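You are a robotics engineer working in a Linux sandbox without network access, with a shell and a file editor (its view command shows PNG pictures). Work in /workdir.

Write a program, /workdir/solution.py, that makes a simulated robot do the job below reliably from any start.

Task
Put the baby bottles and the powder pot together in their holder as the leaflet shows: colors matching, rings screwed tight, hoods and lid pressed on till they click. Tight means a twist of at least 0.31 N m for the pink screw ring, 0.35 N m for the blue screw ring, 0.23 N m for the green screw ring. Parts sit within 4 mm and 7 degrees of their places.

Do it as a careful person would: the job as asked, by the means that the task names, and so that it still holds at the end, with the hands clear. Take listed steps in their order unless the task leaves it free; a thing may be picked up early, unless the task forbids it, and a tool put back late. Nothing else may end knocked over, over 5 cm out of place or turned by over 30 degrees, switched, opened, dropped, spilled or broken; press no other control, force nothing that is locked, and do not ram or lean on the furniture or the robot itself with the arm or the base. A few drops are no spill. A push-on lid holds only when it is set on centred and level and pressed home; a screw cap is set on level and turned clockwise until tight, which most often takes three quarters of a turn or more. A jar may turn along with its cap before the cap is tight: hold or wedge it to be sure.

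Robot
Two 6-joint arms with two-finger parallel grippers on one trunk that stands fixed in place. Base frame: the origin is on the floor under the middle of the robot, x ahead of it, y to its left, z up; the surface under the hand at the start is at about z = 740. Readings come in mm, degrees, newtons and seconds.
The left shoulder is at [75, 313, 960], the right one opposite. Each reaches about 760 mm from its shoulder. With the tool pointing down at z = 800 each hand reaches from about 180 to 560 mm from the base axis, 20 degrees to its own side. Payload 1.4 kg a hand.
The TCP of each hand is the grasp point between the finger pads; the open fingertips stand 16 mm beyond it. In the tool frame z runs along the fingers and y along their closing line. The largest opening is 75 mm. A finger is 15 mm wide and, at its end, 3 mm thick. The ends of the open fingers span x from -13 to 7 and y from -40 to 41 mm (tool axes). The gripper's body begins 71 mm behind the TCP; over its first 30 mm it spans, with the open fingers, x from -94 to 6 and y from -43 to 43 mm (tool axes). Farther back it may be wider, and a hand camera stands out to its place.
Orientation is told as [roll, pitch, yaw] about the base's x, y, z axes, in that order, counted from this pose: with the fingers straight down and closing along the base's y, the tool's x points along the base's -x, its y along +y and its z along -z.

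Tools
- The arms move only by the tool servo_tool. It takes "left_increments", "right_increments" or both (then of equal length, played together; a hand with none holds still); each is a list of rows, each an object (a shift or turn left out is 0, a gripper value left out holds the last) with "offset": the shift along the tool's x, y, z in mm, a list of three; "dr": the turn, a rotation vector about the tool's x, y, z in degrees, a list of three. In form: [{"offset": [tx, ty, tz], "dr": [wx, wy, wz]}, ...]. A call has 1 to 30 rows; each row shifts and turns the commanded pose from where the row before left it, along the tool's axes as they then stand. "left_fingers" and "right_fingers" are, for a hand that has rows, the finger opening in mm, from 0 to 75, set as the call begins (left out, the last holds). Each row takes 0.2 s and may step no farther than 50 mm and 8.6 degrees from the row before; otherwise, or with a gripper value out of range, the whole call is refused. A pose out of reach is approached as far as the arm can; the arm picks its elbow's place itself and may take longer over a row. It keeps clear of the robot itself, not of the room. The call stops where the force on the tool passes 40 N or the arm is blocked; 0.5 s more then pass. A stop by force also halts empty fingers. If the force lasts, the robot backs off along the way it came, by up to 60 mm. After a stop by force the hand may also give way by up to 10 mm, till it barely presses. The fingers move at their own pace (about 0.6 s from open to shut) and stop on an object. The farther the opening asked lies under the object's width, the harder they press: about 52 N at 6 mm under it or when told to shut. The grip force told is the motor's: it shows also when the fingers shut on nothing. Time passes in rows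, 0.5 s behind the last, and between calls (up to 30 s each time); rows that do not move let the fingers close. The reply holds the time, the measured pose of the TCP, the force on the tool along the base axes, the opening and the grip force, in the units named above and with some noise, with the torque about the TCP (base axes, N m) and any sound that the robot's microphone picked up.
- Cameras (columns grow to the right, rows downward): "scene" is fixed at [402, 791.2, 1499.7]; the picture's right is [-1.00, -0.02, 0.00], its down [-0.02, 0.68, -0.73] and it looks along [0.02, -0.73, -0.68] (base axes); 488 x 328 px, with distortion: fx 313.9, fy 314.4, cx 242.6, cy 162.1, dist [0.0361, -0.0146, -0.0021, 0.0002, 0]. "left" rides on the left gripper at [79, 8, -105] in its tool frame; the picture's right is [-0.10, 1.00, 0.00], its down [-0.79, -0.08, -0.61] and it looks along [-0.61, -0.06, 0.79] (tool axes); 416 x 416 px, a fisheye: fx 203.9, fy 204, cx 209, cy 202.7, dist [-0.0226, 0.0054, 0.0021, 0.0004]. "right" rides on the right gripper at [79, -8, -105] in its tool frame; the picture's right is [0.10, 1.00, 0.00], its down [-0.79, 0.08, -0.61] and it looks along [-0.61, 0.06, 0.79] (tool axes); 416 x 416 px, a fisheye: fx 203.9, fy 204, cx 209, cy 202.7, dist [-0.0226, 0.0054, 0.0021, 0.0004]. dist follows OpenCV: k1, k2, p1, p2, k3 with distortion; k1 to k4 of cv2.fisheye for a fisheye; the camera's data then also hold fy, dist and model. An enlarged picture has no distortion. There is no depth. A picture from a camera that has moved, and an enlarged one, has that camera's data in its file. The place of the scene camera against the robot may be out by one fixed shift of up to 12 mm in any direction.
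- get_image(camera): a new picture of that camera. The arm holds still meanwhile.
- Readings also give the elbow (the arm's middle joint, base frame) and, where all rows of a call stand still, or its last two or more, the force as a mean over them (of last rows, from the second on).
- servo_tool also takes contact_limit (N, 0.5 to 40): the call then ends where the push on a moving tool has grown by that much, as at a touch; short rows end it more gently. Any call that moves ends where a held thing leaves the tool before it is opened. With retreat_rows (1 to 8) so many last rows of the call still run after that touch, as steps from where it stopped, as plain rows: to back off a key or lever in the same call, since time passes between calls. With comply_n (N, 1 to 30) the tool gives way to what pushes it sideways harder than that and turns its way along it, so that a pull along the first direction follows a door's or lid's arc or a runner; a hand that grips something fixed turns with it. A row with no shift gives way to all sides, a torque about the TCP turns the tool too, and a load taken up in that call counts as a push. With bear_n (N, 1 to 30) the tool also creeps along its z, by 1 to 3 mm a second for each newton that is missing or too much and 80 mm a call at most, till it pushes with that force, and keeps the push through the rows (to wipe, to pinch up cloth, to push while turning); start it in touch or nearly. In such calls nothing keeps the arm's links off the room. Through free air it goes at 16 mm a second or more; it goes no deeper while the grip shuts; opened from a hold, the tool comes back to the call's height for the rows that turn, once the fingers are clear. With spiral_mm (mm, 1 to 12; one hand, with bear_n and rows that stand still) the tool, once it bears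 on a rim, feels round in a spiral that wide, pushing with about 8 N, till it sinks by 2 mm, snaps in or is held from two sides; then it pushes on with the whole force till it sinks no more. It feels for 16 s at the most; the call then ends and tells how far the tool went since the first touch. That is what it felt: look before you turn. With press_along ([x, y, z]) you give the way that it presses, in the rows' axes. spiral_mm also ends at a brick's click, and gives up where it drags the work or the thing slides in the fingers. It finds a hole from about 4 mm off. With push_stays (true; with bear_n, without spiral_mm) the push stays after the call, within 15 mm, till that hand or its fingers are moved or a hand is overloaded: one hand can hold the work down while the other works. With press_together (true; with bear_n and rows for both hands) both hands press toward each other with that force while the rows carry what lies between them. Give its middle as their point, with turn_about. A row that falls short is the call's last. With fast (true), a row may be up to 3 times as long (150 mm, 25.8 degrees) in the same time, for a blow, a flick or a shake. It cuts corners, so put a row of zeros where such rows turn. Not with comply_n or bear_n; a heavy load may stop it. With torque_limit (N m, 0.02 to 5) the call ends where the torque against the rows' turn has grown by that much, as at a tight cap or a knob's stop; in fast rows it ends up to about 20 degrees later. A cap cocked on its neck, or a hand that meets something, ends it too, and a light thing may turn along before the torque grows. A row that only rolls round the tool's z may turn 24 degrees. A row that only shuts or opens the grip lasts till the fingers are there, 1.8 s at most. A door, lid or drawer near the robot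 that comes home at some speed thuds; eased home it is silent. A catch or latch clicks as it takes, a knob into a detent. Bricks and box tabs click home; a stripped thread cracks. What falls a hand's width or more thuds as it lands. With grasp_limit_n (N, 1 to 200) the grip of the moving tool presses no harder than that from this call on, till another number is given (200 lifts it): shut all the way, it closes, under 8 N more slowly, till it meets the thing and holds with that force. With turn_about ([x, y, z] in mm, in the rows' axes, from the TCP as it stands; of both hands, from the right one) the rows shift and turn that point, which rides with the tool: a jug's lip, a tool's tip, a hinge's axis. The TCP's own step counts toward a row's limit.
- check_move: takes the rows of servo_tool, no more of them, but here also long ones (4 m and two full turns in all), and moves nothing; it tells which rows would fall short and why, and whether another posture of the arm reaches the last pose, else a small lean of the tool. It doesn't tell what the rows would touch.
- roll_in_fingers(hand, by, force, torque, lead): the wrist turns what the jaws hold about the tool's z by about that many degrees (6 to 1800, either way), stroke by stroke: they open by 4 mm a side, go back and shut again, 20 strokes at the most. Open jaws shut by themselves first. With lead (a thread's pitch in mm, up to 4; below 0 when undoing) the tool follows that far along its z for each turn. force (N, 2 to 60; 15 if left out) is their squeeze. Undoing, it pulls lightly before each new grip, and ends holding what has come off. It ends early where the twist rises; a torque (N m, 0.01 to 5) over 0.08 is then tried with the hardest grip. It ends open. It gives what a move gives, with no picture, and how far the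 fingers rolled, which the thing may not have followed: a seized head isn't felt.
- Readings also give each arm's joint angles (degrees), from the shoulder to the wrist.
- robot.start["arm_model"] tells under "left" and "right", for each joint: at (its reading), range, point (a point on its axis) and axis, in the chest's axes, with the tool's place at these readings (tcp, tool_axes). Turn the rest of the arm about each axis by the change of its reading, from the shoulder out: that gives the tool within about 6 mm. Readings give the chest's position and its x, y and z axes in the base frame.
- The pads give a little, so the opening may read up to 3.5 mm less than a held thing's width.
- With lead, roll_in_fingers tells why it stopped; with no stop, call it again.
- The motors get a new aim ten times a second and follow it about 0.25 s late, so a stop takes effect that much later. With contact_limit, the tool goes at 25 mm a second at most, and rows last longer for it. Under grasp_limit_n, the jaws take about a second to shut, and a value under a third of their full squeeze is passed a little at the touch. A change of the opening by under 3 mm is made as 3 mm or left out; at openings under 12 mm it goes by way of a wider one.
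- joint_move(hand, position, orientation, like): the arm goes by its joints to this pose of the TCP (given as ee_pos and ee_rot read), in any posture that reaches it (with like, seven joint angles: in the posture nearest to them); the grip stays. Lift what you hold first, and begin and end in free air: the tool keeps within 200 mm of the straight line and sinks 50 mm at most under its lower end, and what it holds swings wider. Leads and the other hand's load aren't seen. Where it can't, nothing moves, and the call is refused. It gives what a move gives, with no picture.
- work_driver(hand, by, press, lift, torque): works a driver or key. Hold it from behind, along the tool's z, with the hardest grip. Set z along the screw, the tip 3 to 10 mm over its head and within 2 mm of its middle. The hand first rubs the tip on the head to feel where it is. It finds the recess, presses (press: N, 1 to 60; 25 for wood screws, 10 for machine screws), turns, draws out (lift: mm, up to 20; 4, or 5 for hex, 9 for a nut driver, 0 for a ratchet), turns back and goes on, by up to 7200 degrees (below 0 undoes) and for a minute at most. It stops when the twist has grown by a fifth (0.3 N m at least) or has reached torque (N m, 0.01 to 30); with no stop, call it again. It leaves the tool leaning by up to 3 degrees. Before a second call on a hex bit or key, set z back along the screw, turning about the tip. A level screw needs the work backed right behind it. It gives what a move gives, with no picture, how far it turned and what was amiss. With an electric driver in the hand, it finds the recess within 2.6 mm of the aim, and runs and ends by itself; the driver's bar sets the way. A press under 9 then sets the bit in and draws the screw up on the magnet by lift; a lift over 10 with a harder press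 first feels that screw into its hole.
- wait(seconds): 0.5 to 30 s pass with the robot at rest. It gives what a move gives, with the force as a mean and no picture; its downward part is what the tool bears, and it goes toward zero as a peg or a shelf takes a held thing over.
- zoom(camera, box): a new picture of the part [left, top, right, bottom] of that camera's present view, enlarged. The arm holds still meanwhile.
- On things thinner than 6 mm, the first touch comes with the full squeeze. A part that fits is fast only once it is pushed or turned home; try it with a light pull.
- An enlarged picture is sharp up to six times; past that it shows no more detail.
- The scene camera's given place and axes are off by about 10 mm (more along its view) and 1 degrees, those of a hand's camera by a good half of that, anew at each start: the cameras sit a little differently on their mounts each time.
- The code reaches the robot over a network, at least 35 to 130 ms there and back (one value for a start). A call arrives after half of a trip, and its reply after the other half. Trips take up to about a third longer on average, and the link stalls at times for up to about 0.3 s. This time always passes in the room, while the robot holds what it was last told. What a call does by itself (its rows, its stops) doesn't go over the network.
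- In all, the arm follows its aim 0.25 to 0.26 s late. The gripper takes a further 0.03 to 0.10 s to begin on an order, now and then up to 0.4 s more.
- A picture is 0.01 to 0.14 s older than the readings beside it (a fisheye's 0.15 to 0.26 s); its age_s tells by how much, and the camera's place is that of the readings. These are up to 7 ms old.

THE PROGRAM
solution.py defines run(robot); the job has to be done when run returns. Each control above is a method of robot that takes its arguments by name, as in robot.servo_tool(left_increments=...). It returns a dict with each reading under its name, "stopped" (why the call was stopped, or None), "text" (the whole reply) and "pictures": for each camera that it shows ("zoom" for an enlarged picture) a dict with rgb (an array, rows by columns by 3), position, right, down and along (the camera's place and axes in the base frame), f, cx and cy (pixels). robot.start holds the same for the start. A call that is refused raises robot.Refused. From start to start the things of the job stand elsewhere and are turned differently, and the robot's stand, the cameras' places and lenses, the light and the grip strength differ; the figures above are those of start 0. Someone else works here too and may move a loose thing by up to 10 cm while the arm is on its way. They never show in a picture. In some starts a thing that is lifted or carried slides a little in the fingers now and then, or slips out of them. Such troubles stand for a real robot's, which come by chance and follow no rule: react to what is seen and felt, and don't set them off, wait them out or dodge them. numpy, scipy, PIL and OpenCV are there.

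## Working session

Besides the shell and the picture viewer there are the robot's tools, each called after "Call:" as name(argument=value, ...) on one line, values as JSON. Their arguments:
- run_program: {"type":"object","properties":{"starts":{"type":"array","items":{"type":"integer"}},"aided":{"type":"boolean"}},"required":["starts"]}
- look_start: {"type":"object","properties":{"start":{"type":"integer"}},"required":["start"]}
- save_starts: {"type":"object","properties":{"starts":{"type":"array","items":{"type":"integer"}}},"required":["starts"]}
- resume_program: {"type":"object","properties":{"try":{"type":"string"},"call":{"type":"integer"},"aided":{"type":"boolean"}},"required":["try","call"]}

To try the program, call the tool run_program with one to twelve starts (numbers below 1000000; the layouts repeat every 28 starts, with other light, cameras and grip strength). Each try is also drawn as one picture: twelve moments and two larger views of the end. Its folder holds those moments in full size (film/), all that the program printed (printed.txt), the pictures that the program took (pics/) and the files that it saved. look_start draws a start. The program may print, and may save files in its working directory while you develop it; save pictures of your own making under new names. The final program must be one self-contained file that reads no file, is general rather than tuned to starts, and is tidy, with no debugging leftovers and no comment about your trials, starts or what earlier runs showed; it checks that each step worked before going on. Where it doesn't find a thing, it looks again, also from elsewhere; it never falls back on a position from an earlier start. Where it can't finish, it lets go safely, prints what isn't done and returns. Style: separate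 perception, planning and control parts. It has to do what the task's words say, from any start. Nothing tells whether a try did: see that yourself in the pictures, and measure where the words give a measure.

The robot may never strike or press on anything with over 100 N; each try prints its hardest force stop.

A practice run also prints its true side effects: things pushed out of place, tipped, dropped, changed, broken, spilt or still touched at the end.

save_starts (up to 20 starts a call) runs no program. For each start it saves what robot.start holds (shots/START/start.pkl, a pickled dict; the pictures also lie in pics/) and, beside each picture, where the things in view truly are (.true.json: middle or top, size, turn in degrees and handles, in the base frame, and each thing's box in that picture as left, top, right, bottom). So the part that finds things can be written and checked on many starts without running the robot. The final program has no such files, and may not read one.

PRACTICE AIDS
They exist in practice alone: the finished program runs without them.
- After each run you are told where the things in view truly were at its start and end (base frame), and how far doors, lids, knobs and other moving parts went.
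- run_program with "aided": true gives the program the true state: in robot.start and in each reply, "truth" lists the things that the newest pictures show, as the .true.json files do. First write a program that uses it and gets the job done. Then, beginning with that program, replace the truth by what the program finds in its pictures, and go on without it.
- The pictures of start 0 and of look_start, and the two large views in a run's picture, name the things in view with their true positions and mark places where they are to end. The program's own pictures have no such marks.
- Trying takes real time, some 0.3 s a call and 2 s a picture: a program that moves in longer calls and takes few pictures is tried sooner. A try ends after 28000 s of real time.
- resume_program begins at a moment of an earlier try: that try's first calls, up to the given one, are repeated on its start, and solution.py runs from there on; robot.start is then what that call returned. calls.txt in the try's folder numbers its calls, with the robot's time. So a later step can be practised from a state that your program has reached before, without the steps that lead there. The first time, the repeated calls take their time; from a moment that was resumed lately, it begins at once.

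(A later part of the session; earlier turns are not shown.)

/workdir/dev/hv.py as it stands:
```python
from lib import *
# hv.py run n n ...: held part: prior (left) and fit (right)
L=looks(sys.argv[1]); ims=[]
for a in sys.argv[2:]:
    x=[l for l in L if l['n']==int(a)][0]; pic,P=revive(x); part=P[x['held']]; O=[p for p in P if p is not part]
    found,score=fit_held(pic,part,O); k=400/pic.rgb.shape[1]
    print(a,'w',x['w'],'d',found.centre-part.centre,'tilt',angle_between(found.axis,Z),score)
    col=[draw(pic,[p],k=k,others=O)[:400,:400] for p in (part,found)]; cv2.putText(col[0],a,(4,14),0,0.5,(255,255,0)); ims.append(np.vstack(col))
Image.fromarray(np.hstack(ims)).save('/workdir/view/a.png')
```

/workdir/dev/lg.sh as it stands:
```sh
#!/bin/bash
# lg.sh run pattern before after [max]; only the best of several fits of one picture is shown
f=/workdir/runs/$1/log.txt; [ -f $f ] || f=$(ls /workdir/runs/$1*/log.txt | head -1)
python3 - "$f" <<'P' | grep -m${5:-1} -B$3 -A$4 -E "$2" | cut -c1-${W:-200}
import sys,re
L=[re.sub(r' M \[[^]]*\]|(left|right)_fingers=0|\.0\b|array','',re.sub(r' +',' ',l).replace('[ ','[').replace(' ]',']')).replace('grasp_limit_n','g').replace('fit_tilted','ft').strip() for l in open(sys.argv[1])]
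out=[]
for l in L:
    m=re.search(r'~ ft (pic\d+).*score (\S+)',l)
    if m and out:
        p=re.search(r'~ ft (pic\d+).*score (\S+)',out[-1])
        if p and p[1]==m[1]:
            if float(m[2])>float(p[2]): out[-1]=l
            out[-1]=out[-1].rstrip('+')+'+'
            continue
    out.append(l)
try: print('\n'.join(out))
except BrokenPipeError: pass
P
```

```bash
cd /workdir; W=185 dev/lg.sh 056_start67 '864 #462 MISHAP' 7 6 1 2>/dev/null; echo; W=185 dev/lg.sh 056_start44 'MISHAP the cream pot' 19 0 1 2>/dev/null | grep -v "look_at_held [LR]"; cd dev; OMP_NUM_THREADS=1 python3 hv.py 056_start43 166 168 169
```

```text
847.6 #454 === step, cpu 266
847.6 #454 take R Carry(right amber teat@[421.6 -229.9 748.]/0 lean -2 -> seat [380. 59. 873.] lean -2 cost 1.3)
855.1 #457 ~ review pic161 moved ['amber teat [-1. 14. 0.]'] gone []
855.1 #458 ~ judge pic162 Sight 0.89 amber teat@[424.2 -232.4 750.8]/0 d[2.5 -2.4 2.8] [rubber teat [424, -233, 758] yaw -31 tilt 0 z[740, 776]]
859.2 #460 centre [0.3 -0.9 0.4] -> [0.3 -0.9 0.4] 0
859.2 #460 DESC [-0.3 0.9 -0.4] q3 94 droop [-0.1 0.1 -0. -0.2 0.1 0.] calls 2 grace 0
862.4 #461 . r 6 g=8 right_fingers=24 T[424.1 -232.8 761.1] yaw 19 lean -3 F [0.36, 0.31, 1.04] w 24.1 gf 2.9
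864 #462 MISHAP it slipped out of the fingers
864 #462 let_go
865.6 #463 === step, cpu 267
865.6 #463 look_round
868.2 #465 . r 11 right_fingers=24.1 T[350.3 -406.6 950.4] yaw -9 lean -1 F [2.8, -0.5, 0.1] w 24.1 gf 2.7 stopped in row 7 (right hand): the held thing left the tool; the comma
911.6 #498 ~ review pic164 moved [] gone ['amber teat']
911.6 #498 ~ review pic166 moved [] gone ['amber teat']

1529.5 #898 ~ ft pic246 yellow lid@[301.7 -94.8 855.4]/0 d[-2.2 -1.8 0.1] score 0.77 [pot lid [310, -92, 851] yaw -119 tilt 1 z[844, 858]]
1529.5 #898 look_at_held -> None inside [-4.2 0.1 18.6] axis [21. -1. -98.]
1529.5 #899 ~ fit_parts pic247 ['well', 'pot'] Fit q0.04 s1.00 d[-2.1 -1.8 -1.5]
1531.6 #901 ~ review pic248 moved [] gone ['pink well', 'blue well', 'green well', 'yellow well', 'cream pot', 'pink feeder', 'green feeder', 'blue feeder']
1531.6 #902 ~ ft pic249 yellow lid@[307.2 -68.4 886.5]/0 d[0.1 -0. 0.4] score 0.82 [pot lid [316, -67, 882] yaw -119 tilt 1 z[875, 889]]
1531.6 #902 look_at_held -> None inside [-4. 0.1 18.3] axis [21. -2. -98.]
1531.6 #903 ~ fit_parts pic250 ['well', 'pot'] Fit q0.10 s0.88 d[-10.9 -2.8 -1.7]
1533.8 #905 ~ review pic251 moved [] gone ['pink well', 'blue well', 'green well', 'yellow well', 'cream pot', 'pink feeder', 'green feeder', 'blue feeder']
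1533.8 #906 ~ ft pic252 yellow lid@[303.8 -95.1 857.3]/1 d[-0. -0. -0.1] score 0.80 [pot lid [312, -92, 852] yaw -119 tilt 1 z[845, 860]]
1533.8 #906 look_at_held -> None inside [-4.1 0.1 18.4] axis [21. -2. -98.]
1533.8 #907 ~ fit_parts pic253 ['well', 'pot'] Fit q0.06 s1.00 d[-3.5 -2.6 -0.5]
1535.9 #909 ~ review pic254 moved [] gone ['pink well', 'blue well', 'green well', 'yellow well', 'cream pot', 'pink feeder', 'green feeder', 'blue feeder']
1535.9 #910 ~ ft pic255 yellow lid@[306.5 -68.7 888.3]/1 d[0.1 0. 0.2] score 0.83 [pot lid [316, -67, 883] yaw -119 tilt 1 z[876, 891]]
1535.9 #910 look_at_held -> None inside [-4. 0.1 18.2] axis [20. -2. -98.]
1535.9 #911 ~ fit_parts pic256 ['well', 'pot'] Fit q0.08 s0.93 d[-8.4 -2. -1.]
1535.9 #911 MISHAP the cream pot is not where it was seen before
166 w 26.6 d [-1.11  0.9  -6.07] tilt 11.303977103983948 0.569504772272259
168 w 26.6 d [-0.1  -0.08 -0.18] tilt 0.3571388155234154 0.7138591147285152
169 w 26.6 d [ 0.14 -0.07  0.31] tilt 0.03801214572221753 0.7376039985917318
```

View /workdir/view/a.png

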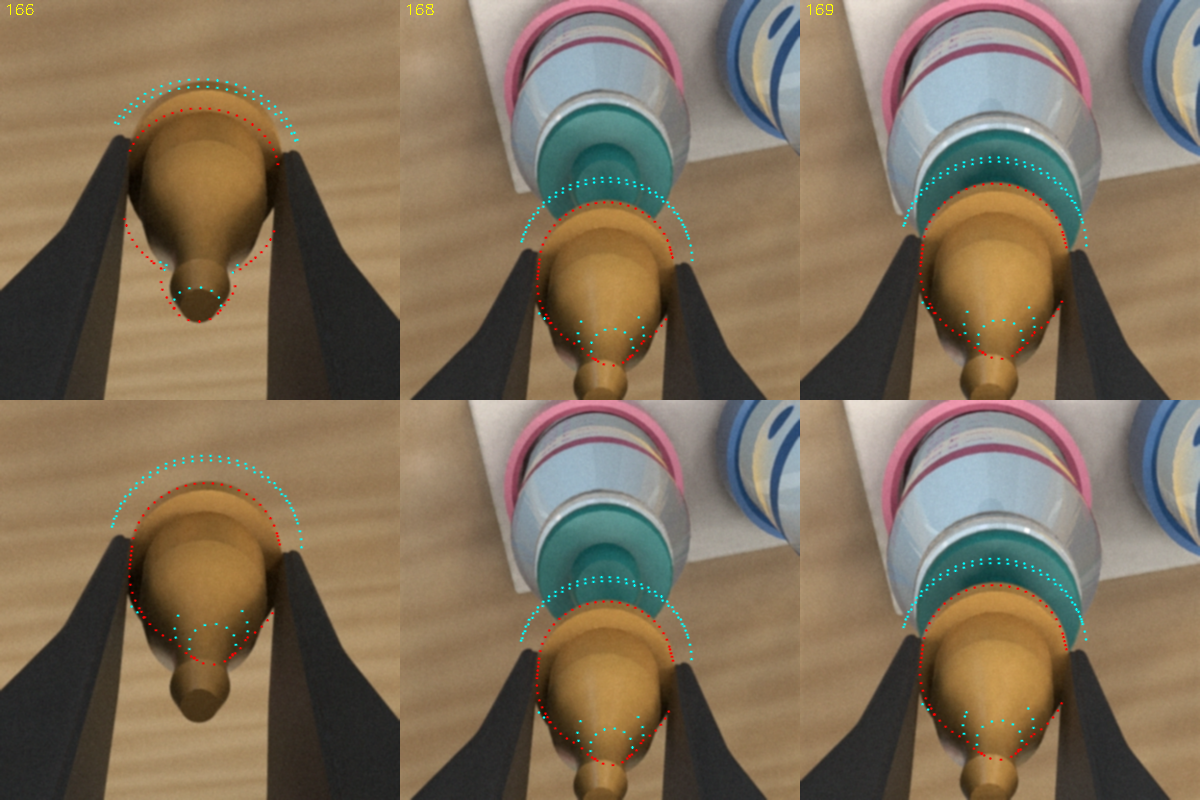

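```bash
cd /workdir; wc -l src/*.py; cat src/j_job.py
```

```text
   216 src/a_geometry.py
   260 src/b_models.py
   299 src/c_vision.py
   105 src/d_calibration.py
   208 src/e_search.py
   119 src/f_room.py
   139 src/g_closeup.py
   519 src/h_plan.py
   256 src/i_control.py
   635 src/j_job.py
  2756 total


# =============================================================================
# The job
# =============================================================================

# Where a hand looks from in a survey: its bearing and reach from the arm's base, its height, lean and roll.
SURVEY = ((0, 260, 1000, 8, 0), (20, 250, 1000, 8, 70), (35, 300, 1015, 14, 0), (22, 470, 1025, 24, -70),
          (15, 470, 1025, 24, 80), (0, 460, 1025, 20, 0), (-15, 470, 1025, 24, -80), (-22, 470, 1025, 24, 70),
          (-35, 300, 1015, 14, 0), (-20, 250, 1000, 8, -70))
FINGER_REGION = [95, 115, 325, 345]
TIGHT = {"pink": 0.31, "blue": 0.35, "green": 0.23}
RING_PUSH = 18.0   # a ring binds unless it is pushed onto its bottle
THREAD = 860.0   # how far a ring is turned to be sure that it is down
SQUEEZE = 19.0   # how far it is then turned against the steadied bottle, with the teat's rim giving way
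PUSH_ON = ("hood", "lid")
BARE = ("well", "bottle", "pot")   # tops that are best located together with their well
ATTEMPTS = 5
MOST_STEPS = 110
SETBACKS = (Mishap, ArithmeticError, LookupError, ValueError)   # a fit or a plan may also break down on its data


def survey_joints(hand, bearing, reach, height, lean, roll):
    position = flat(arm_base(hand)) + reach * direction(bearing) + height * Z
    return inverse_kinematics(hand, pose(position, tool_rotation(bearing, lean) @ about(2, roll)))


def parking_pose(hand):
    return pose([230.0, 470.0 * SIDE[hand], 1000.0], tool_rotation(35.0 * SIDE[hand], 0.0))


def attempt(action, *arguments):
    try:
        action(*arguments)
    except SETBACKS as setback:
        print(f"{action.__name__.replace('_', ' ')}: {setback}")


class Job:
    """Takes the leaflet's steps one by one, and looks at or feels the outcome of each.

    fast holds the feeders that are tight and the hoods and lid that have clicked. unsure is set when things
    may lie elsewhere than is known; doubted are parts that may no longer be on their stacks.
    """

    def __init__(self, robot):
        self.body = Body(robot)
        self.arms = self.body.arms
        self.parts, self.doubted, self.fast = [], [], set()
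        self.planner = self.hold = None
        self.failures, self.hops = Counter(), Counter()
        self.surveys, self.unsure, self.holder_set = 0, False, False

    @property
    def missing(self):
        return lacking(self.parts, self.planner.stacks if self.planner else STACKS)

    # ----- Looking -----

    def fit_cameras(self):
        """Finds how the cameras sit on the hands, from pictures of the fingers."""
        self.body.move({hand: [survey_joints(hand, *SURVEY[0])] for hand in SIDE})
        shots = {hand: [] for hand in SIDE}
        for opening in (WIDEST, 24.0):
            self.body.play(dict.fromkeys(SIDE, 3 * [pose()]), left_fingers=opening, right_fingers=opening)
            for hand, arm in self.arms.items():
                shots[hand].append((arm.enlarged(FINGER_REGION), arm.opening))
        for hand, arm in self.arms.items():
            arm.model.mount = fit_mount(arm.model.mount, shots[hand])

    def survey(self):
        """Wide pictures of the whole table, from other places each time."""
        pictures, swing, way = [], 5.0 * (self.surveys % 3 - 3 * (self.surveys % 3 == 2)), (-1) ** self.surveys
        self.surveys += 1
        for bearing, reach, height, lean, roll in SURVEY:
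            routes = {hand: [survey_joints(hand, bearing + swing, reach, height, lean, way * roll)] for hand in SIDE}
            if self.body.move(routes, left_fingers=4, right_fingers=4) not in (None, FELL_SHORT):
                raise Mishap("an arm was stopped while looking round")
            pictures += [arm.picture() for arm in self.arms.values()]
        return pictures

    def take_stock(self):
        pictures = [Picture(self.body.reply["pictures"][hand], arm) for hand, arm in self.arms.items()]
        self.fit_cameras()
        for picture in pictures:
            picture.locate()
        while self.missing and self.surveys < 2 or not self.parts and self.surveys < 4:
            pictures += self.survey()
            found = take_stock(pictures)
            self.parts[:] = found if any(part.kind == "well" for part in found) else []
        if not self.parts:
            raise Mishap("the holder was not found")
        for part in self.parts:
            part.pose = grounded(part)
        models = {hand: arm.model for hand, arm in self.arms.items()}
        self.planner = Planner(models, Room(pictures, self.parts), self.parts)

    def look_round(self):
        """Looks over the whole table again for parts that have moved or fallen."""
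        for arm in self.arms.values():
            self.park(arm)
        pictures = self.survey()
        for picture in pictures:
            review(picture, self.parts, [])
        for part in [p for p in self.parts if p.loose]:
            if len(cross_check(pictures, [part], self.planner.others(part))) < 2:
                self.parts.remove(part)
        known = [part for part in self.parts if part not in self.doubted]
        for part in seek(pictures, lacking(known, self.planner.stacks), known, True):
            if any(length(flat(p.centre - part.centre)) < 20 for p in self.doubted):
                continue
            if (part.kind, part.colour) not in self.missing:
                self.parts.remove([p for p in self.doubted if p.name == part.name and p in self.parts][0])
            self.parts.append(part.at(grounded(part)))
        self.unsure, self.doubted = False, []

    def glance(self, arm):
        """Follows what has moved within the hand's view; tells how far the holder has."""
        carried = self.carried()
        before = np.array([well.foot for well in self.planner.wells])
        review(arm.picture(), self.parts, carried)
        moved = length(np.array([well.foot for well in self.planner.wells]) - before).max()
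        self.holder_set &= moved < 30
        return moved

    def carried(self):
        """The parts in the hand, with their poses brought up to date."""
        if self.hold is None:
            return []
        load = self.planner.moving_with(self.hold.part)
        shift_all(load, self.arms[self.hold.hand].tool @ self.hold.inside @ inverse(self.hold.part.pose))
        return load

    def look_at(self, arm, part):
        """The part as it is seen from close by."""
        sighting = judge(arm.close_up([part], 16), part, 12.0, self.planner.others(part), 2.0)
        if sighting.score < 0.35:
            self.unsure = True
            raise Mishap("it is not where it was seen before")
        return sighting.part

    def look_at_held(self, arm):
        hold = self.hold
        self.carried()
        found, score = fit_held(arm.close_up([hold.part], 12), hold.part, self.planner.others(hold.part))
        if score > 0.3:
            hold.inside = inverse(arm.tool) @ found.pose

    def look_at_stack(self, arm, stack):
        """Where a stack's foot would be under its top, as that is seen from close by; None if it is not seen."""
        self.carried()
        bare = stack[-1].kind in BARE
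        shown = stack if bare else stack[1:]
        picture, others = arm.close_up(shown, 12), self.planner.others(*shown)
        fit = fit_parts(picture, shown, 10.0, (10, 10, 2.0), 0.0 if bare else (1.5, 1.5, 0), others)
        top = shown[-1].at(fit.motion @ shown[-1].pose)
        there = fit.quality > 0.25 and (bare or overlap(picture, top, others) > 0.3)
        return stack[0].foot + top.centre - shown[-1].centre if there else None

    def look_at_seat(self, arm, well, seat):
        """The seat's place as it is seen from just over it, in one picture with the held part."""
        hold, stack = self.hold, self.planner.stack(well)
        self.carried()
        offset = seat - hold.part.seated(well).foot - hold.handling.early * Z
        stack = stack if stack[-1].kind in BARE else stack[1:]
        shown = [part.at(shifted(part.pose, offset)) for part in stack]
        picture = arm.close_up([hold.part, *shown], 8, seat[2] - 55)
        others = self.planner.others(*stack, hold.part)
        found, score = fit_held(picture, hold.part, others + shown)
        if score > 0.5:
            hold.inside = inverse(arm.tool) @ found.pose
        for search, spread, least in ((7.0, 4, 0.45), (20.0, 12, 0.65)):
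            fit = fit_parts(picture, shown, search, (spread, spread, 2.0), 0.0, others + self.carried())
            shift = apply(fit.motion, seat) - seat
            if fit.quality > least and length(flat(shift)) < search and abs(shift[2]) < 5:
                return seat + shift
        return seat

    def doubt(self, stack):
        self.unsure, self.doubted = True, stack[1:]
        return Mishap(f"the {stack[-1].name} is not where it was seen before")

    # ----- Moving -----

    def park(self, arm):
        if length((arm.tool - parking_pose(arm.hand))[:3, 3]) > 25:
            self.follow(arm, parking_pose(arm.hand), arm.opening)

    def travel(self, arm, tool, opening=None):
        """Takes the tool through the air to a pose, with the other arm out of the way."""
        for other in self.arms.values():
            if other is not arm:
                self.park(other)
        self.follow(arm, tool, opening)

    def follow(self, arm, tool, opening):
        hold = self.hold if self.hold and self.hold.hand == arm.hand else None
        obstacles = self.planner.others(*self.carried()) if hold else self.parts
        level = hold and hold.part.kind != "vent" and min(hold.part.axis[2], (tool @ hold.inside)[2, 2]) > 0.9
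        upright = hold.inside[:3, 2] if level else None
        goal = arm.model.nearest(tool)
        if joint_room(goal) < -2:
            raise Mishap("it is out of reach")
        route = self.planner.route(arm.hand, arm.q, goal, max(opening or 0, arm.opening), obstacles,
                                   hold.skin if hold else np.zeros((0, 3)), upright)
        fingers = {} if hold else {arm.hand + "_fingers": float(np.clip(opening, 0, WIDEST))}
        self.check(arm, arm.move(route, 30.0 if hold else 42.0, **fingers))

    def check(self, arm, stopped=None):
        """Makes sure that a move has met nothing and that the hand still holds what it held."""
        if self.hold and self.hold.hand == arm.hand and not arm.holds(self.hold.handling):
            self.carried()
            self.hold.part.pose = self.hold.origin
            self.hold, self.unsure = None, True
            raise Mishap("it slipped out of the fingers")
        if stopped:
            self.unsure = True
            raise Mishap(f"the {arm.hand} arm was stopped")

    def rise(self, arm, height, **options):
        """Takes the tool straight up or down, as far as the arm reaches."""
        tools = shifted(arm.tool, np.linspace(0, height, 6)[:, None] * Z)
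        reached = np.flatnonzero(joint_room(arm.model.nearest(tools)) > -1)
        if len(reached) and reached[-1]:
            stopped = arm.line(tools[reached[-1]], **options)
            self.check(arm, None if options else stopped)
            if height > 0:
                arm.adapt(2.5)

    def descend(self, arm, tool, height):
        """Lowers the open hand to a pose, with a halt at which the arm's droop is felt."""
        self.check(arm, arm.line(shifted(tool, 0.7 * height * Z), shifted(tool, 14 * Z), speed=14.0, rest=2))
        for within in (2.5, 2.8, 3.2, 4.0, 5.5):
            arm.adapt()
            self.check(arm, arm.line(tool, speed=7.0, rest=2))
            if abs(arm.tool[2, 3] - tool[2, 3]) < within and arm.q[2] > 46:
                arm.centre(np.zeros(3), tool[:3, 3], 1.8)
            if np.abs(arm.tool - tool)[:3, 3].max() < within:
                return
        raise Mishap("the hand does not get to it")

    def release(self, arm, height):
        opening = self.hold.handling.opening
        self.hold = None
        arm.open(opening)
        self.rise(arm, height)

    # ----- Taking and setting down -----

    def take(self, arm, carry):
        """Grips a part and lifts it. Tells False, with nothing touched, if things have moved since the plan."""
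        part, handling, height = carry.part, carry.handling, approach_height(carry.part)
        planned = part.frame @ carry.grasp
        self.travel(arm, shifted(planned, height * Z), handling.opening)
        self.glance(arm)
        if length((part.frame @ carry.grasp - planned)[:3, 3]) > 30:
            return False
        seen = self.look_at(arm, part)
        shift_all(self.planner.moving_with(part), grounded(seen) @ inverse(part.pose))
        if not self.planner.still_fits(carry):
            return False
        tool = seen.frame @ carry.grasp
        self.descend(arm, tool, height)
        if not arm.grip(handling):
            self.rise(arm, height)
            raise Mishap("the fingers did not get hold of it")
        inside = inverse(arm.tool) @ seen.frame
        inside = shifted(inside, -(inverse(arm.tool) @ tool)[1, 3] * Y)
        self.hold, part.well = Hold(arm.hand, part, handling, inside, inside, part.pose), None
        self.rise(arm, height)
        return True

    def lay_down(self, arm, end):
        """Puts what the hand holds on the table."""
        hold = self.hold
        self.check(arm, arm.line(shifted(end, 25 * Z), shifted(end, 2.5 * Z), speed=12.0))
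        if hold.handling.force > 24:
            arm.push(hold.foot, 5)
        rest = hold.part.at(arm.tool @ hold.inside)
        rest.pose = shifted(rest.frame, (TABLE - rest.at(rest.frame).skin[:, 2].min()) * Z)
        shift_all(self.carried(), rest.pose @ inverse(hold.part.pose))
        self.release(arm, approach_height(rest))

    def relay(self, arm, goal):
        """Brings what the hand holds to a resting place."""
        for look in (True, False):
            end = self.planner.stance(self.hold, goal, arm.tool)
            if end is None:
                raise Mishap("there is no room to put it down")
            if look:
                self.travel(arm, shifted(end, 45 * Z))
                self.glance(arm)
                if goal.kind != "well":
                    self.look_at_held(arm)
        self.travel(arm, shifted(end, 40 * Z))
        self.lay_down(arm, end)

    def seat_stance(self, arm, well):
        end = self.planner.stance(self.hold, self.hold.part.seated(well), arm.tool)
        if end is None:
            raise Mishap("its place can't be reached")
        return end

    def sight_seat(self, arm, well):
        """Looks at the held part and at its stack; tells the tool's pose at the seat."""
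        hold, stack, tried = self.hold, self.planner.stack(well), []
        for _ in range(4):
            hover = shifted(self.seat_stance(arm, well), hold.handling.lift * Z)
< truncated lines 321-338 >
..., hold.foot))
            tools = [shifted(over, height * Z) for height in (arm.tool[2, 3] - over[2, 3], handling.gate)]
            self.check(arm, arm.line(*tools, speed=10.0, rest=2))
            arm.adapt(0.8)
            before, seat = seat, self.look_at_seat(arm, well, seat)
            if length(flat(seat - before)) < 4.5:
                break
        return seat

    def lower_on(self, arm, well, end, aside):
        """Lowers the held part onto its seat, or that far aside of it; tells the seat's place."""
        hold, kind = self.hold, self.hold.part.kind
        seat = self.close_in(arm, well, end)
        point = apply(hold.inside, hold.part.shape.centre * (kind == "vent"))
        arm.centre(point, seat + aside * unit(flat(arm.tool[:3, 0])), 0.7)
        self.check(arm, arm.line(shifted(arm.tool, (seat - apply(arm.tool, hold.foot))[2] * Z), speed=6.0, rest=1))
        if kind in ("vent", "teat"):
            self.look_at_held(arm)
        else:
            self.check(arm, arm.push(hold.foot, 5))
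            if not self.is_down(arm, seat):
                arm.feel_round()
                self.check(arm)
        return seat

    def is_down(self, arm, seat):
        there, steepest = arm.tool @ self.hold.inside, 8 if self.hold.part.kind == "teat" else 12
        return there[2, 3] - seat[2] < self.hold.handling.leeway and angle_between(there[:3, 2], Z) < steepest

    def clicked(self, heard):
        """Whether there has been a click since that many sounds were heard."""
        return any("snap" in sound or "click" in sound for sound in self.body.sounds[heard:])

    def press(self, arm, point, heard):
        """Presses down ever harder at a point in tool axes, till there is a click; tells if there was one."""
        first = apply(arm.tool, point)
        for force in (11, 17, 22, 27, 32):
            strayed = length((apply(arm.tool, point) - first) * [1.0, 1.0, 0.5]) > 8
            if self.clicked(heard) or strayed or arm.push(point, force):
                break
        arm.relax()
        return self.clicked(heard)

    def seat(self, arm, well):
        """Sets what the hand holds in its place, and presses it home if it is a hood or the lid."""
        part, lift, heard = self.hold.part, self.hold.handling.lift, len(self.body.sounds)
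        for aside in (0.0, 0.0, 2.0, -2.0):
            seat = self.lower_on(arm, well, self.sight_seat(arm, well), aside)
            if self.is_down(arm, seat) or part.kind in PUSH_ON and self.clicked(heard):
                break
            self.rise(arm, lift)
        else:
            raise Mishap("it does not go into its place")
        if part.kind in PUSH_ON and self.press(arm, self.hold.foot, heard):
            self.fast.add(part)
        part.pose, part.well = part.seated(well).pose, well
        self.release(arm, max(lift, 50.0))
        if part.kind not in PUSH_ON or part not in self.fast:
            self.inspect(arm, part, seat - HANDLING["vent"].early * (part.kind == "vent") * Z)

    def inspect(self, arm, part, seat):
        """Makes sure that a part sits on its seat; one that does not counts as loose again."""
        expected = part.at(pose(seat))
        found, score = fit_seated(arm.close_up([expected], 16), expected, self.planner.others(part))
        miss = (found.centre - expected.centre) / (2.0 if part.kind == "vent" else 1.0)
        askew = angle_between(found.axis, Z) > (16 if part.kind == "vent" else 8)
        high = miss[2] > HANDLING[part.kind].leeway + 2 and part.kind != "ring"   # screwing will show that
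        if score > 0.35 and length(flat(miss)) < 10 and not high and not askew:
            return
        self.hops[part] += 1
        part.pose, part.well = shifted(found.pose, flat(part.foot - seat)), None
        self.unsure |= score < 0.35
        raise Mishap("it does not sit right")

    def carry(self, carry):
        arm = self.arms[carry.hand]
        if not self.take(arm, carry):
            self.failures[carry.part.name] += 0.4
        elif carry.goal.well:
            self.seat(arm, carry.goal.well)
        else:
            self.hops[carry.part] += 1
            self.relay(arm, carry.goal)
            self.holder_set |= carry.part.kind == "well"

    # ----- Screwing and pressing -----

    def screw(self, arm, stroke):
        """One stroke: grips the ring and turns it under a push."""
        handling = HANDLING["ring"]
        if not arm.grip(handling):
            raise Mishap("the fingers did not get hold of it")
        self.check(arm, arm.push(handling.depth * Z, RING_PUSH))
        self.check(arm, arm.move(arm.model.joints(stroke[1:]), 47.0, pushing=True))
        arm.open(handling.opening)

    def screw_down(self, ring):
        """Turns a ring till the bottle turns along in its well; from then on the stack is one feeder."""
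        hand, stroke = self.planner.somehow(self.planner.stroke, ring)
        arm, handling, stack = self.arms[hand], HANDLING["ring"], self.planner.stack(ring.well)
        self.travel(arm, shifted(stroke[0], handling.lift * Z), handling.opening)
        if self.glance(arm) > 20:
            return
        seen, score = fit_tilted(arm.close_up([ring], 12), ring.at(shifted(ring.pose, 4 * Z)),
                                 self.planner.others(ring), 10.0, (10, 10, 3), 0.0)
        if score < 0.35:
            raise self.doubt(stack)
        stroke = shifted(self.planner.stroke(ring, [hand])[1], flat(seen.foot - ring.foot))
        self.travel(arm, shifted(stroke[0], handling.lift * Z), handling.opening)
        self.descend(arm, stroke[0], handling.lift)
        for count in range(int(np.ceil(THREAD / (10 * len(stroke) - 10)))):
            if count:
                self.check(arm, arm.move(arm.model.joints(stroke[::-1]), 47.0))
            self.screw(arm, stroke)
        self.rise(arm, handling.lift)
        self.parts[:] = self.planner.others(*stack[1:]) + [Part("feeder", ring.colour, pose()).seated(ring.well)]
        self.planner.stacks[ring.colour] = ("feeder", "hood")

    def steady(self, helper, grip):
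        """The second hand looks at the feeder that the first one holds, and grips its body."""
        feeder, = self.carried()
        self.check(helper, helper.line(grip @ pose(-60 * Z), speed=20.0))
        seen, score = fit_tilted(helper.close_up([feeder], 12), feeder, self.planner.others(feeder), 14.0, 8, 2.0)
        if score < 0.3:
            raise Mishap("the second hand does not see it")
        grip = shifted(grip, apply(seen.pose, STEADYING.height * Z) - apply(grip, STEADYING.depth * Z))
        self.check(helper, helper.line(grip @ pose(-40 * Z), grip, speed=10.0))
        helper.centre(np.zeros(3), grip[:3, 3], 1.8)
        if not helper.grip(STEADYING):
            raise Mishap("the second hand did not get hold of it")

    def twist(self, arm, helper):
        """Turns the ring of a steadied feeder well past the torque asked for; tells if it got there.

        The joints' friction adds to the torque read at the ring and takes from that read at the bottle.
        """
        feeder, = self.carried()
        axis, centre, tight = feeder.axis, feeder.centre, TIGHT[feeder.colour]
        efforts = {own.hand: (apply(inverse(own.tool), centre), way * RING_PUSH * axis, way * (2 * tight + 0.1) * axis)
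                   for own, way in ((arm, -1), (helper, 1))}
        firsts, turns, idle, most = (arm.tool, helper.tool), np.zeros(2), 0.0, 0.0
        self.check(arm, self.body.exert(efforts))
        for _ in range(int(TWIST / 4)):
            step = np.clip(idle + SQUEEZE + 2 - np.ptp(turns), 3, 6)
            goal = turned(firsts[0], turn(-min(turns[0] + step, TWIST) * axis), centre)
            self.check(arm, arm.line(goal, speed=12.0, rest=2, pushing=True))
            turns = np.array([turn_vector(first[:3, :3] @ own.tool[:3, :3].T) @ axis
                              for own, first in zip((arm, helper), firsts)])
            felt = np.subtract(arm.reading("ft_torque"), helper.reading("ft_torque")) @ axis / 2
            most = max(most, felt)
            idle = np.ptp(turns) if most < 0.2 else idle
            if np.ptp(turns) - idle > SQUEEZE + 7 * (most < 1.5 * tight + 0.1) or felt > 1.1:
                break
        return most > 1.35 * tight + 0.08

    def tighten(self, feeder):
        """Lifts a feeder out of its well, tightens its ring between both hands and puts it back."""
        well, carry = feeder.well, self.planner.somehow(self.planner.lifting, feeder)
        arm, helper = self.arms[carry.hand], self.arms[OTHER[carry.hand]]
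        if carry.part is not feeder:
            return self.carry(carry)
        if not self.take(arm, carry):
            raise Mishap("it has moved")
        self.look_at_held(arm)
        tool, grip = self.planner.meeting(self.hold)
        self.travel(arm, tool)
        self.look_at_held(arm)
        self.follow(helper, grip @ pose(-STAND_OFF * Z), WIDEST)
        try:
            self.steady(helper, grip)
            if self.twist(arm, helper):
                self.fast.add(feeder)
        finally:
            self.body.exert({arm.hand: IDLE, helper.hand: IDLE})
            helper.open(WIDEST)
            helper.line(helper.tool @ pose(-45 * Z), grip @ pose(-STAND_OFF * Z), speed=20.0)
        self.seat(arm, well)
        if feeder not in self.fast:
            raise Mishap("it does not get tight")

    def press_home(self, part):
        """Presses on the top of a hood or lid that has not clicked yet; if that fails, it is to be set on anew."""
        hand, tool = self.planner.touch(part)
        arm, heard = self.arms[hand], len(self.body.sounds)
        self.travel(arm, shifted(tool, 40 * Z), 0.0)
        if self.glance(arm) > 20:
            return
        seat = self.look_at_stack(arm, [part.well, part])
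        if seat is None:
            raise self.doubt([part.well, part])
        tool = shifted(self.planner.touch(part)[1], flat(seat - part.well.foot))
        self.check(arm, arm.line(tool, speed=10.0))
        clicked = self.press(arm, FINGERTIP * Z, heard)
        self.rise(arm, 40.0)
        if not clicked:
            part.well = None
            raise Mishap("it does not click")
        self.fast.add(part)

    # ----- The steps in their order -----

    def done(self, part):
        return not part.loose and (part in self.fast or part.kind not in PUSH_ON + ("ring", "feeder"))

    def next_part(self):
        """The first part in the leaflet's order that is not done and whose stack is ready for it."""
        ready = []
        for part in self.parts:
            if self.done(part) or self.failures[part.name] >= ATTEMPTS * (2 if part.kind in ("vent", "teat") else 1):
                continue
            well = part.well or self.planner.well_for(part)
            below = [p for p in self.planner.stack(well)[1:] if p is not part and self.done(p)]
            if len(below) == self.planner.stacks[well.colour].index(part.kind):
                ready.append(part)
        return min(ready, default=None,
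                   key=lambda p: (STEPS.index(p.kind), p.loose, -self.hops[p], strain(p.centre).min()))

    def prepare(self):
        """The carry that has to come before the holder is filled, if there is one."""
        if any(part.well for part in self.parts) or self.failures["holder"] >= ATTEMPTS:
            self.planner.site = self.planner.wells
            return None
        carry = None if self.holder_set else self.planner.somehow(self.planner.holder_carry)
        if carry is None:
            self.holder_set, self.planner.site = True, self.planner.wells
        return carry or self.planner.somehow(self.planner.rescue)

    def step(self):
        """Takes the next step; tells False when there is none left."""
        name, carry, self.planner.grace = "holder", None, 0.0
        for arm in self.arms.values():
            arm.command = None
        try:
            if self.unsure:
                self.look_round()
            carry = self.prepare()
            if carry is None:
                part = self.next_part()
                if part is None:
                    self.unsure = bool(self.missing) and self.surveys < 6
                    return self.unsure
                name = part.name
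                if not part.loose:
                    {"ring": self.screw_down, "feeder": self.tighten}.get(part.kind, self.press_home)(part)
                    return True
                carry = self.planner.somehow(self.planner.next_carry, part, self.hops[part])
            self.carry(carry)
        except SETBACKS as setback:
            print(f"{name}: {setback}")
            self.failures[name] += 1
            self.planner.failed += [carry] if carry else []
            self.let_go()
        return True

    def put_away(self, arm):
        end = self.planner.refuge(self.hold, arm.tool)
        if end is None:
            raise Mishap("there is no room to put it down")
        self.travel(arm, shifted(end, 40 * Z))
        self.lay_down(arm, end)

    def put_aside(self, arm):
        """Takes what the hand holds, as it hangs there, over a free place and lowers it."""
        self.carried()
        for ways in itertools.islice(self.planner.resting_places(self.hold.part), 40):
            tool = shifted(arm.tool, flat(ways[0].centre - self.hold.part.centre)) if ways else None
            if ways and joint_room(arm.model.joints(tool)) > 5:
                self.travel(arm, tool)
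                break
        self.put_down_here(arm)

    def put_down_here(self, arm):
        """Lowers what the hand holds till it touches something."""
        self.rise(arm, TABLE - min(part.skin[:, 2].min() for part in self.carried()), contact_limit=8)
        self.unsure = True
        self.release(arm, 60.0)

    def withdraw(self, arm):
        self.hold = None
        if arm.tool[2, 3] < TABLE + 190:
            if arm.reading("grasp_force") > 2:
                arm.open(min(arm.opening + 14, WIDEST))
            self.rise(arm, 55.0)

    def let_go(self):
        """Puts down whatever a hand holds and takes the hands clear of the parts."""
        for remedy in (self.put_away, self.put_aside, self.put_down_here):
            if self.hold:
                attempt(remedy, self.arms[self.hold.hand])
        for arm in self.arms.values():
            attempt(self.withdraw, arm)

    def assemble(self):
        self.take_stock()
        for _ in range(MOST_STEPS):
            if not self.step():
                break
        for arm in self.arms.values():
            attempt(self.park, arm)

    def report(self):
        undone = [f"{colour} {kind} (not found)" for kind, colour in self.missing]
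        undone += [part.name for part in self.parts if not self.done(part)]
        print("Not done: " + ", ".join(undone) if undone else "All parts are in their places, tight and clicked.")


def run(robot):
    job = Job(robot)
    attempt(job.assemble)
    job.report()
```

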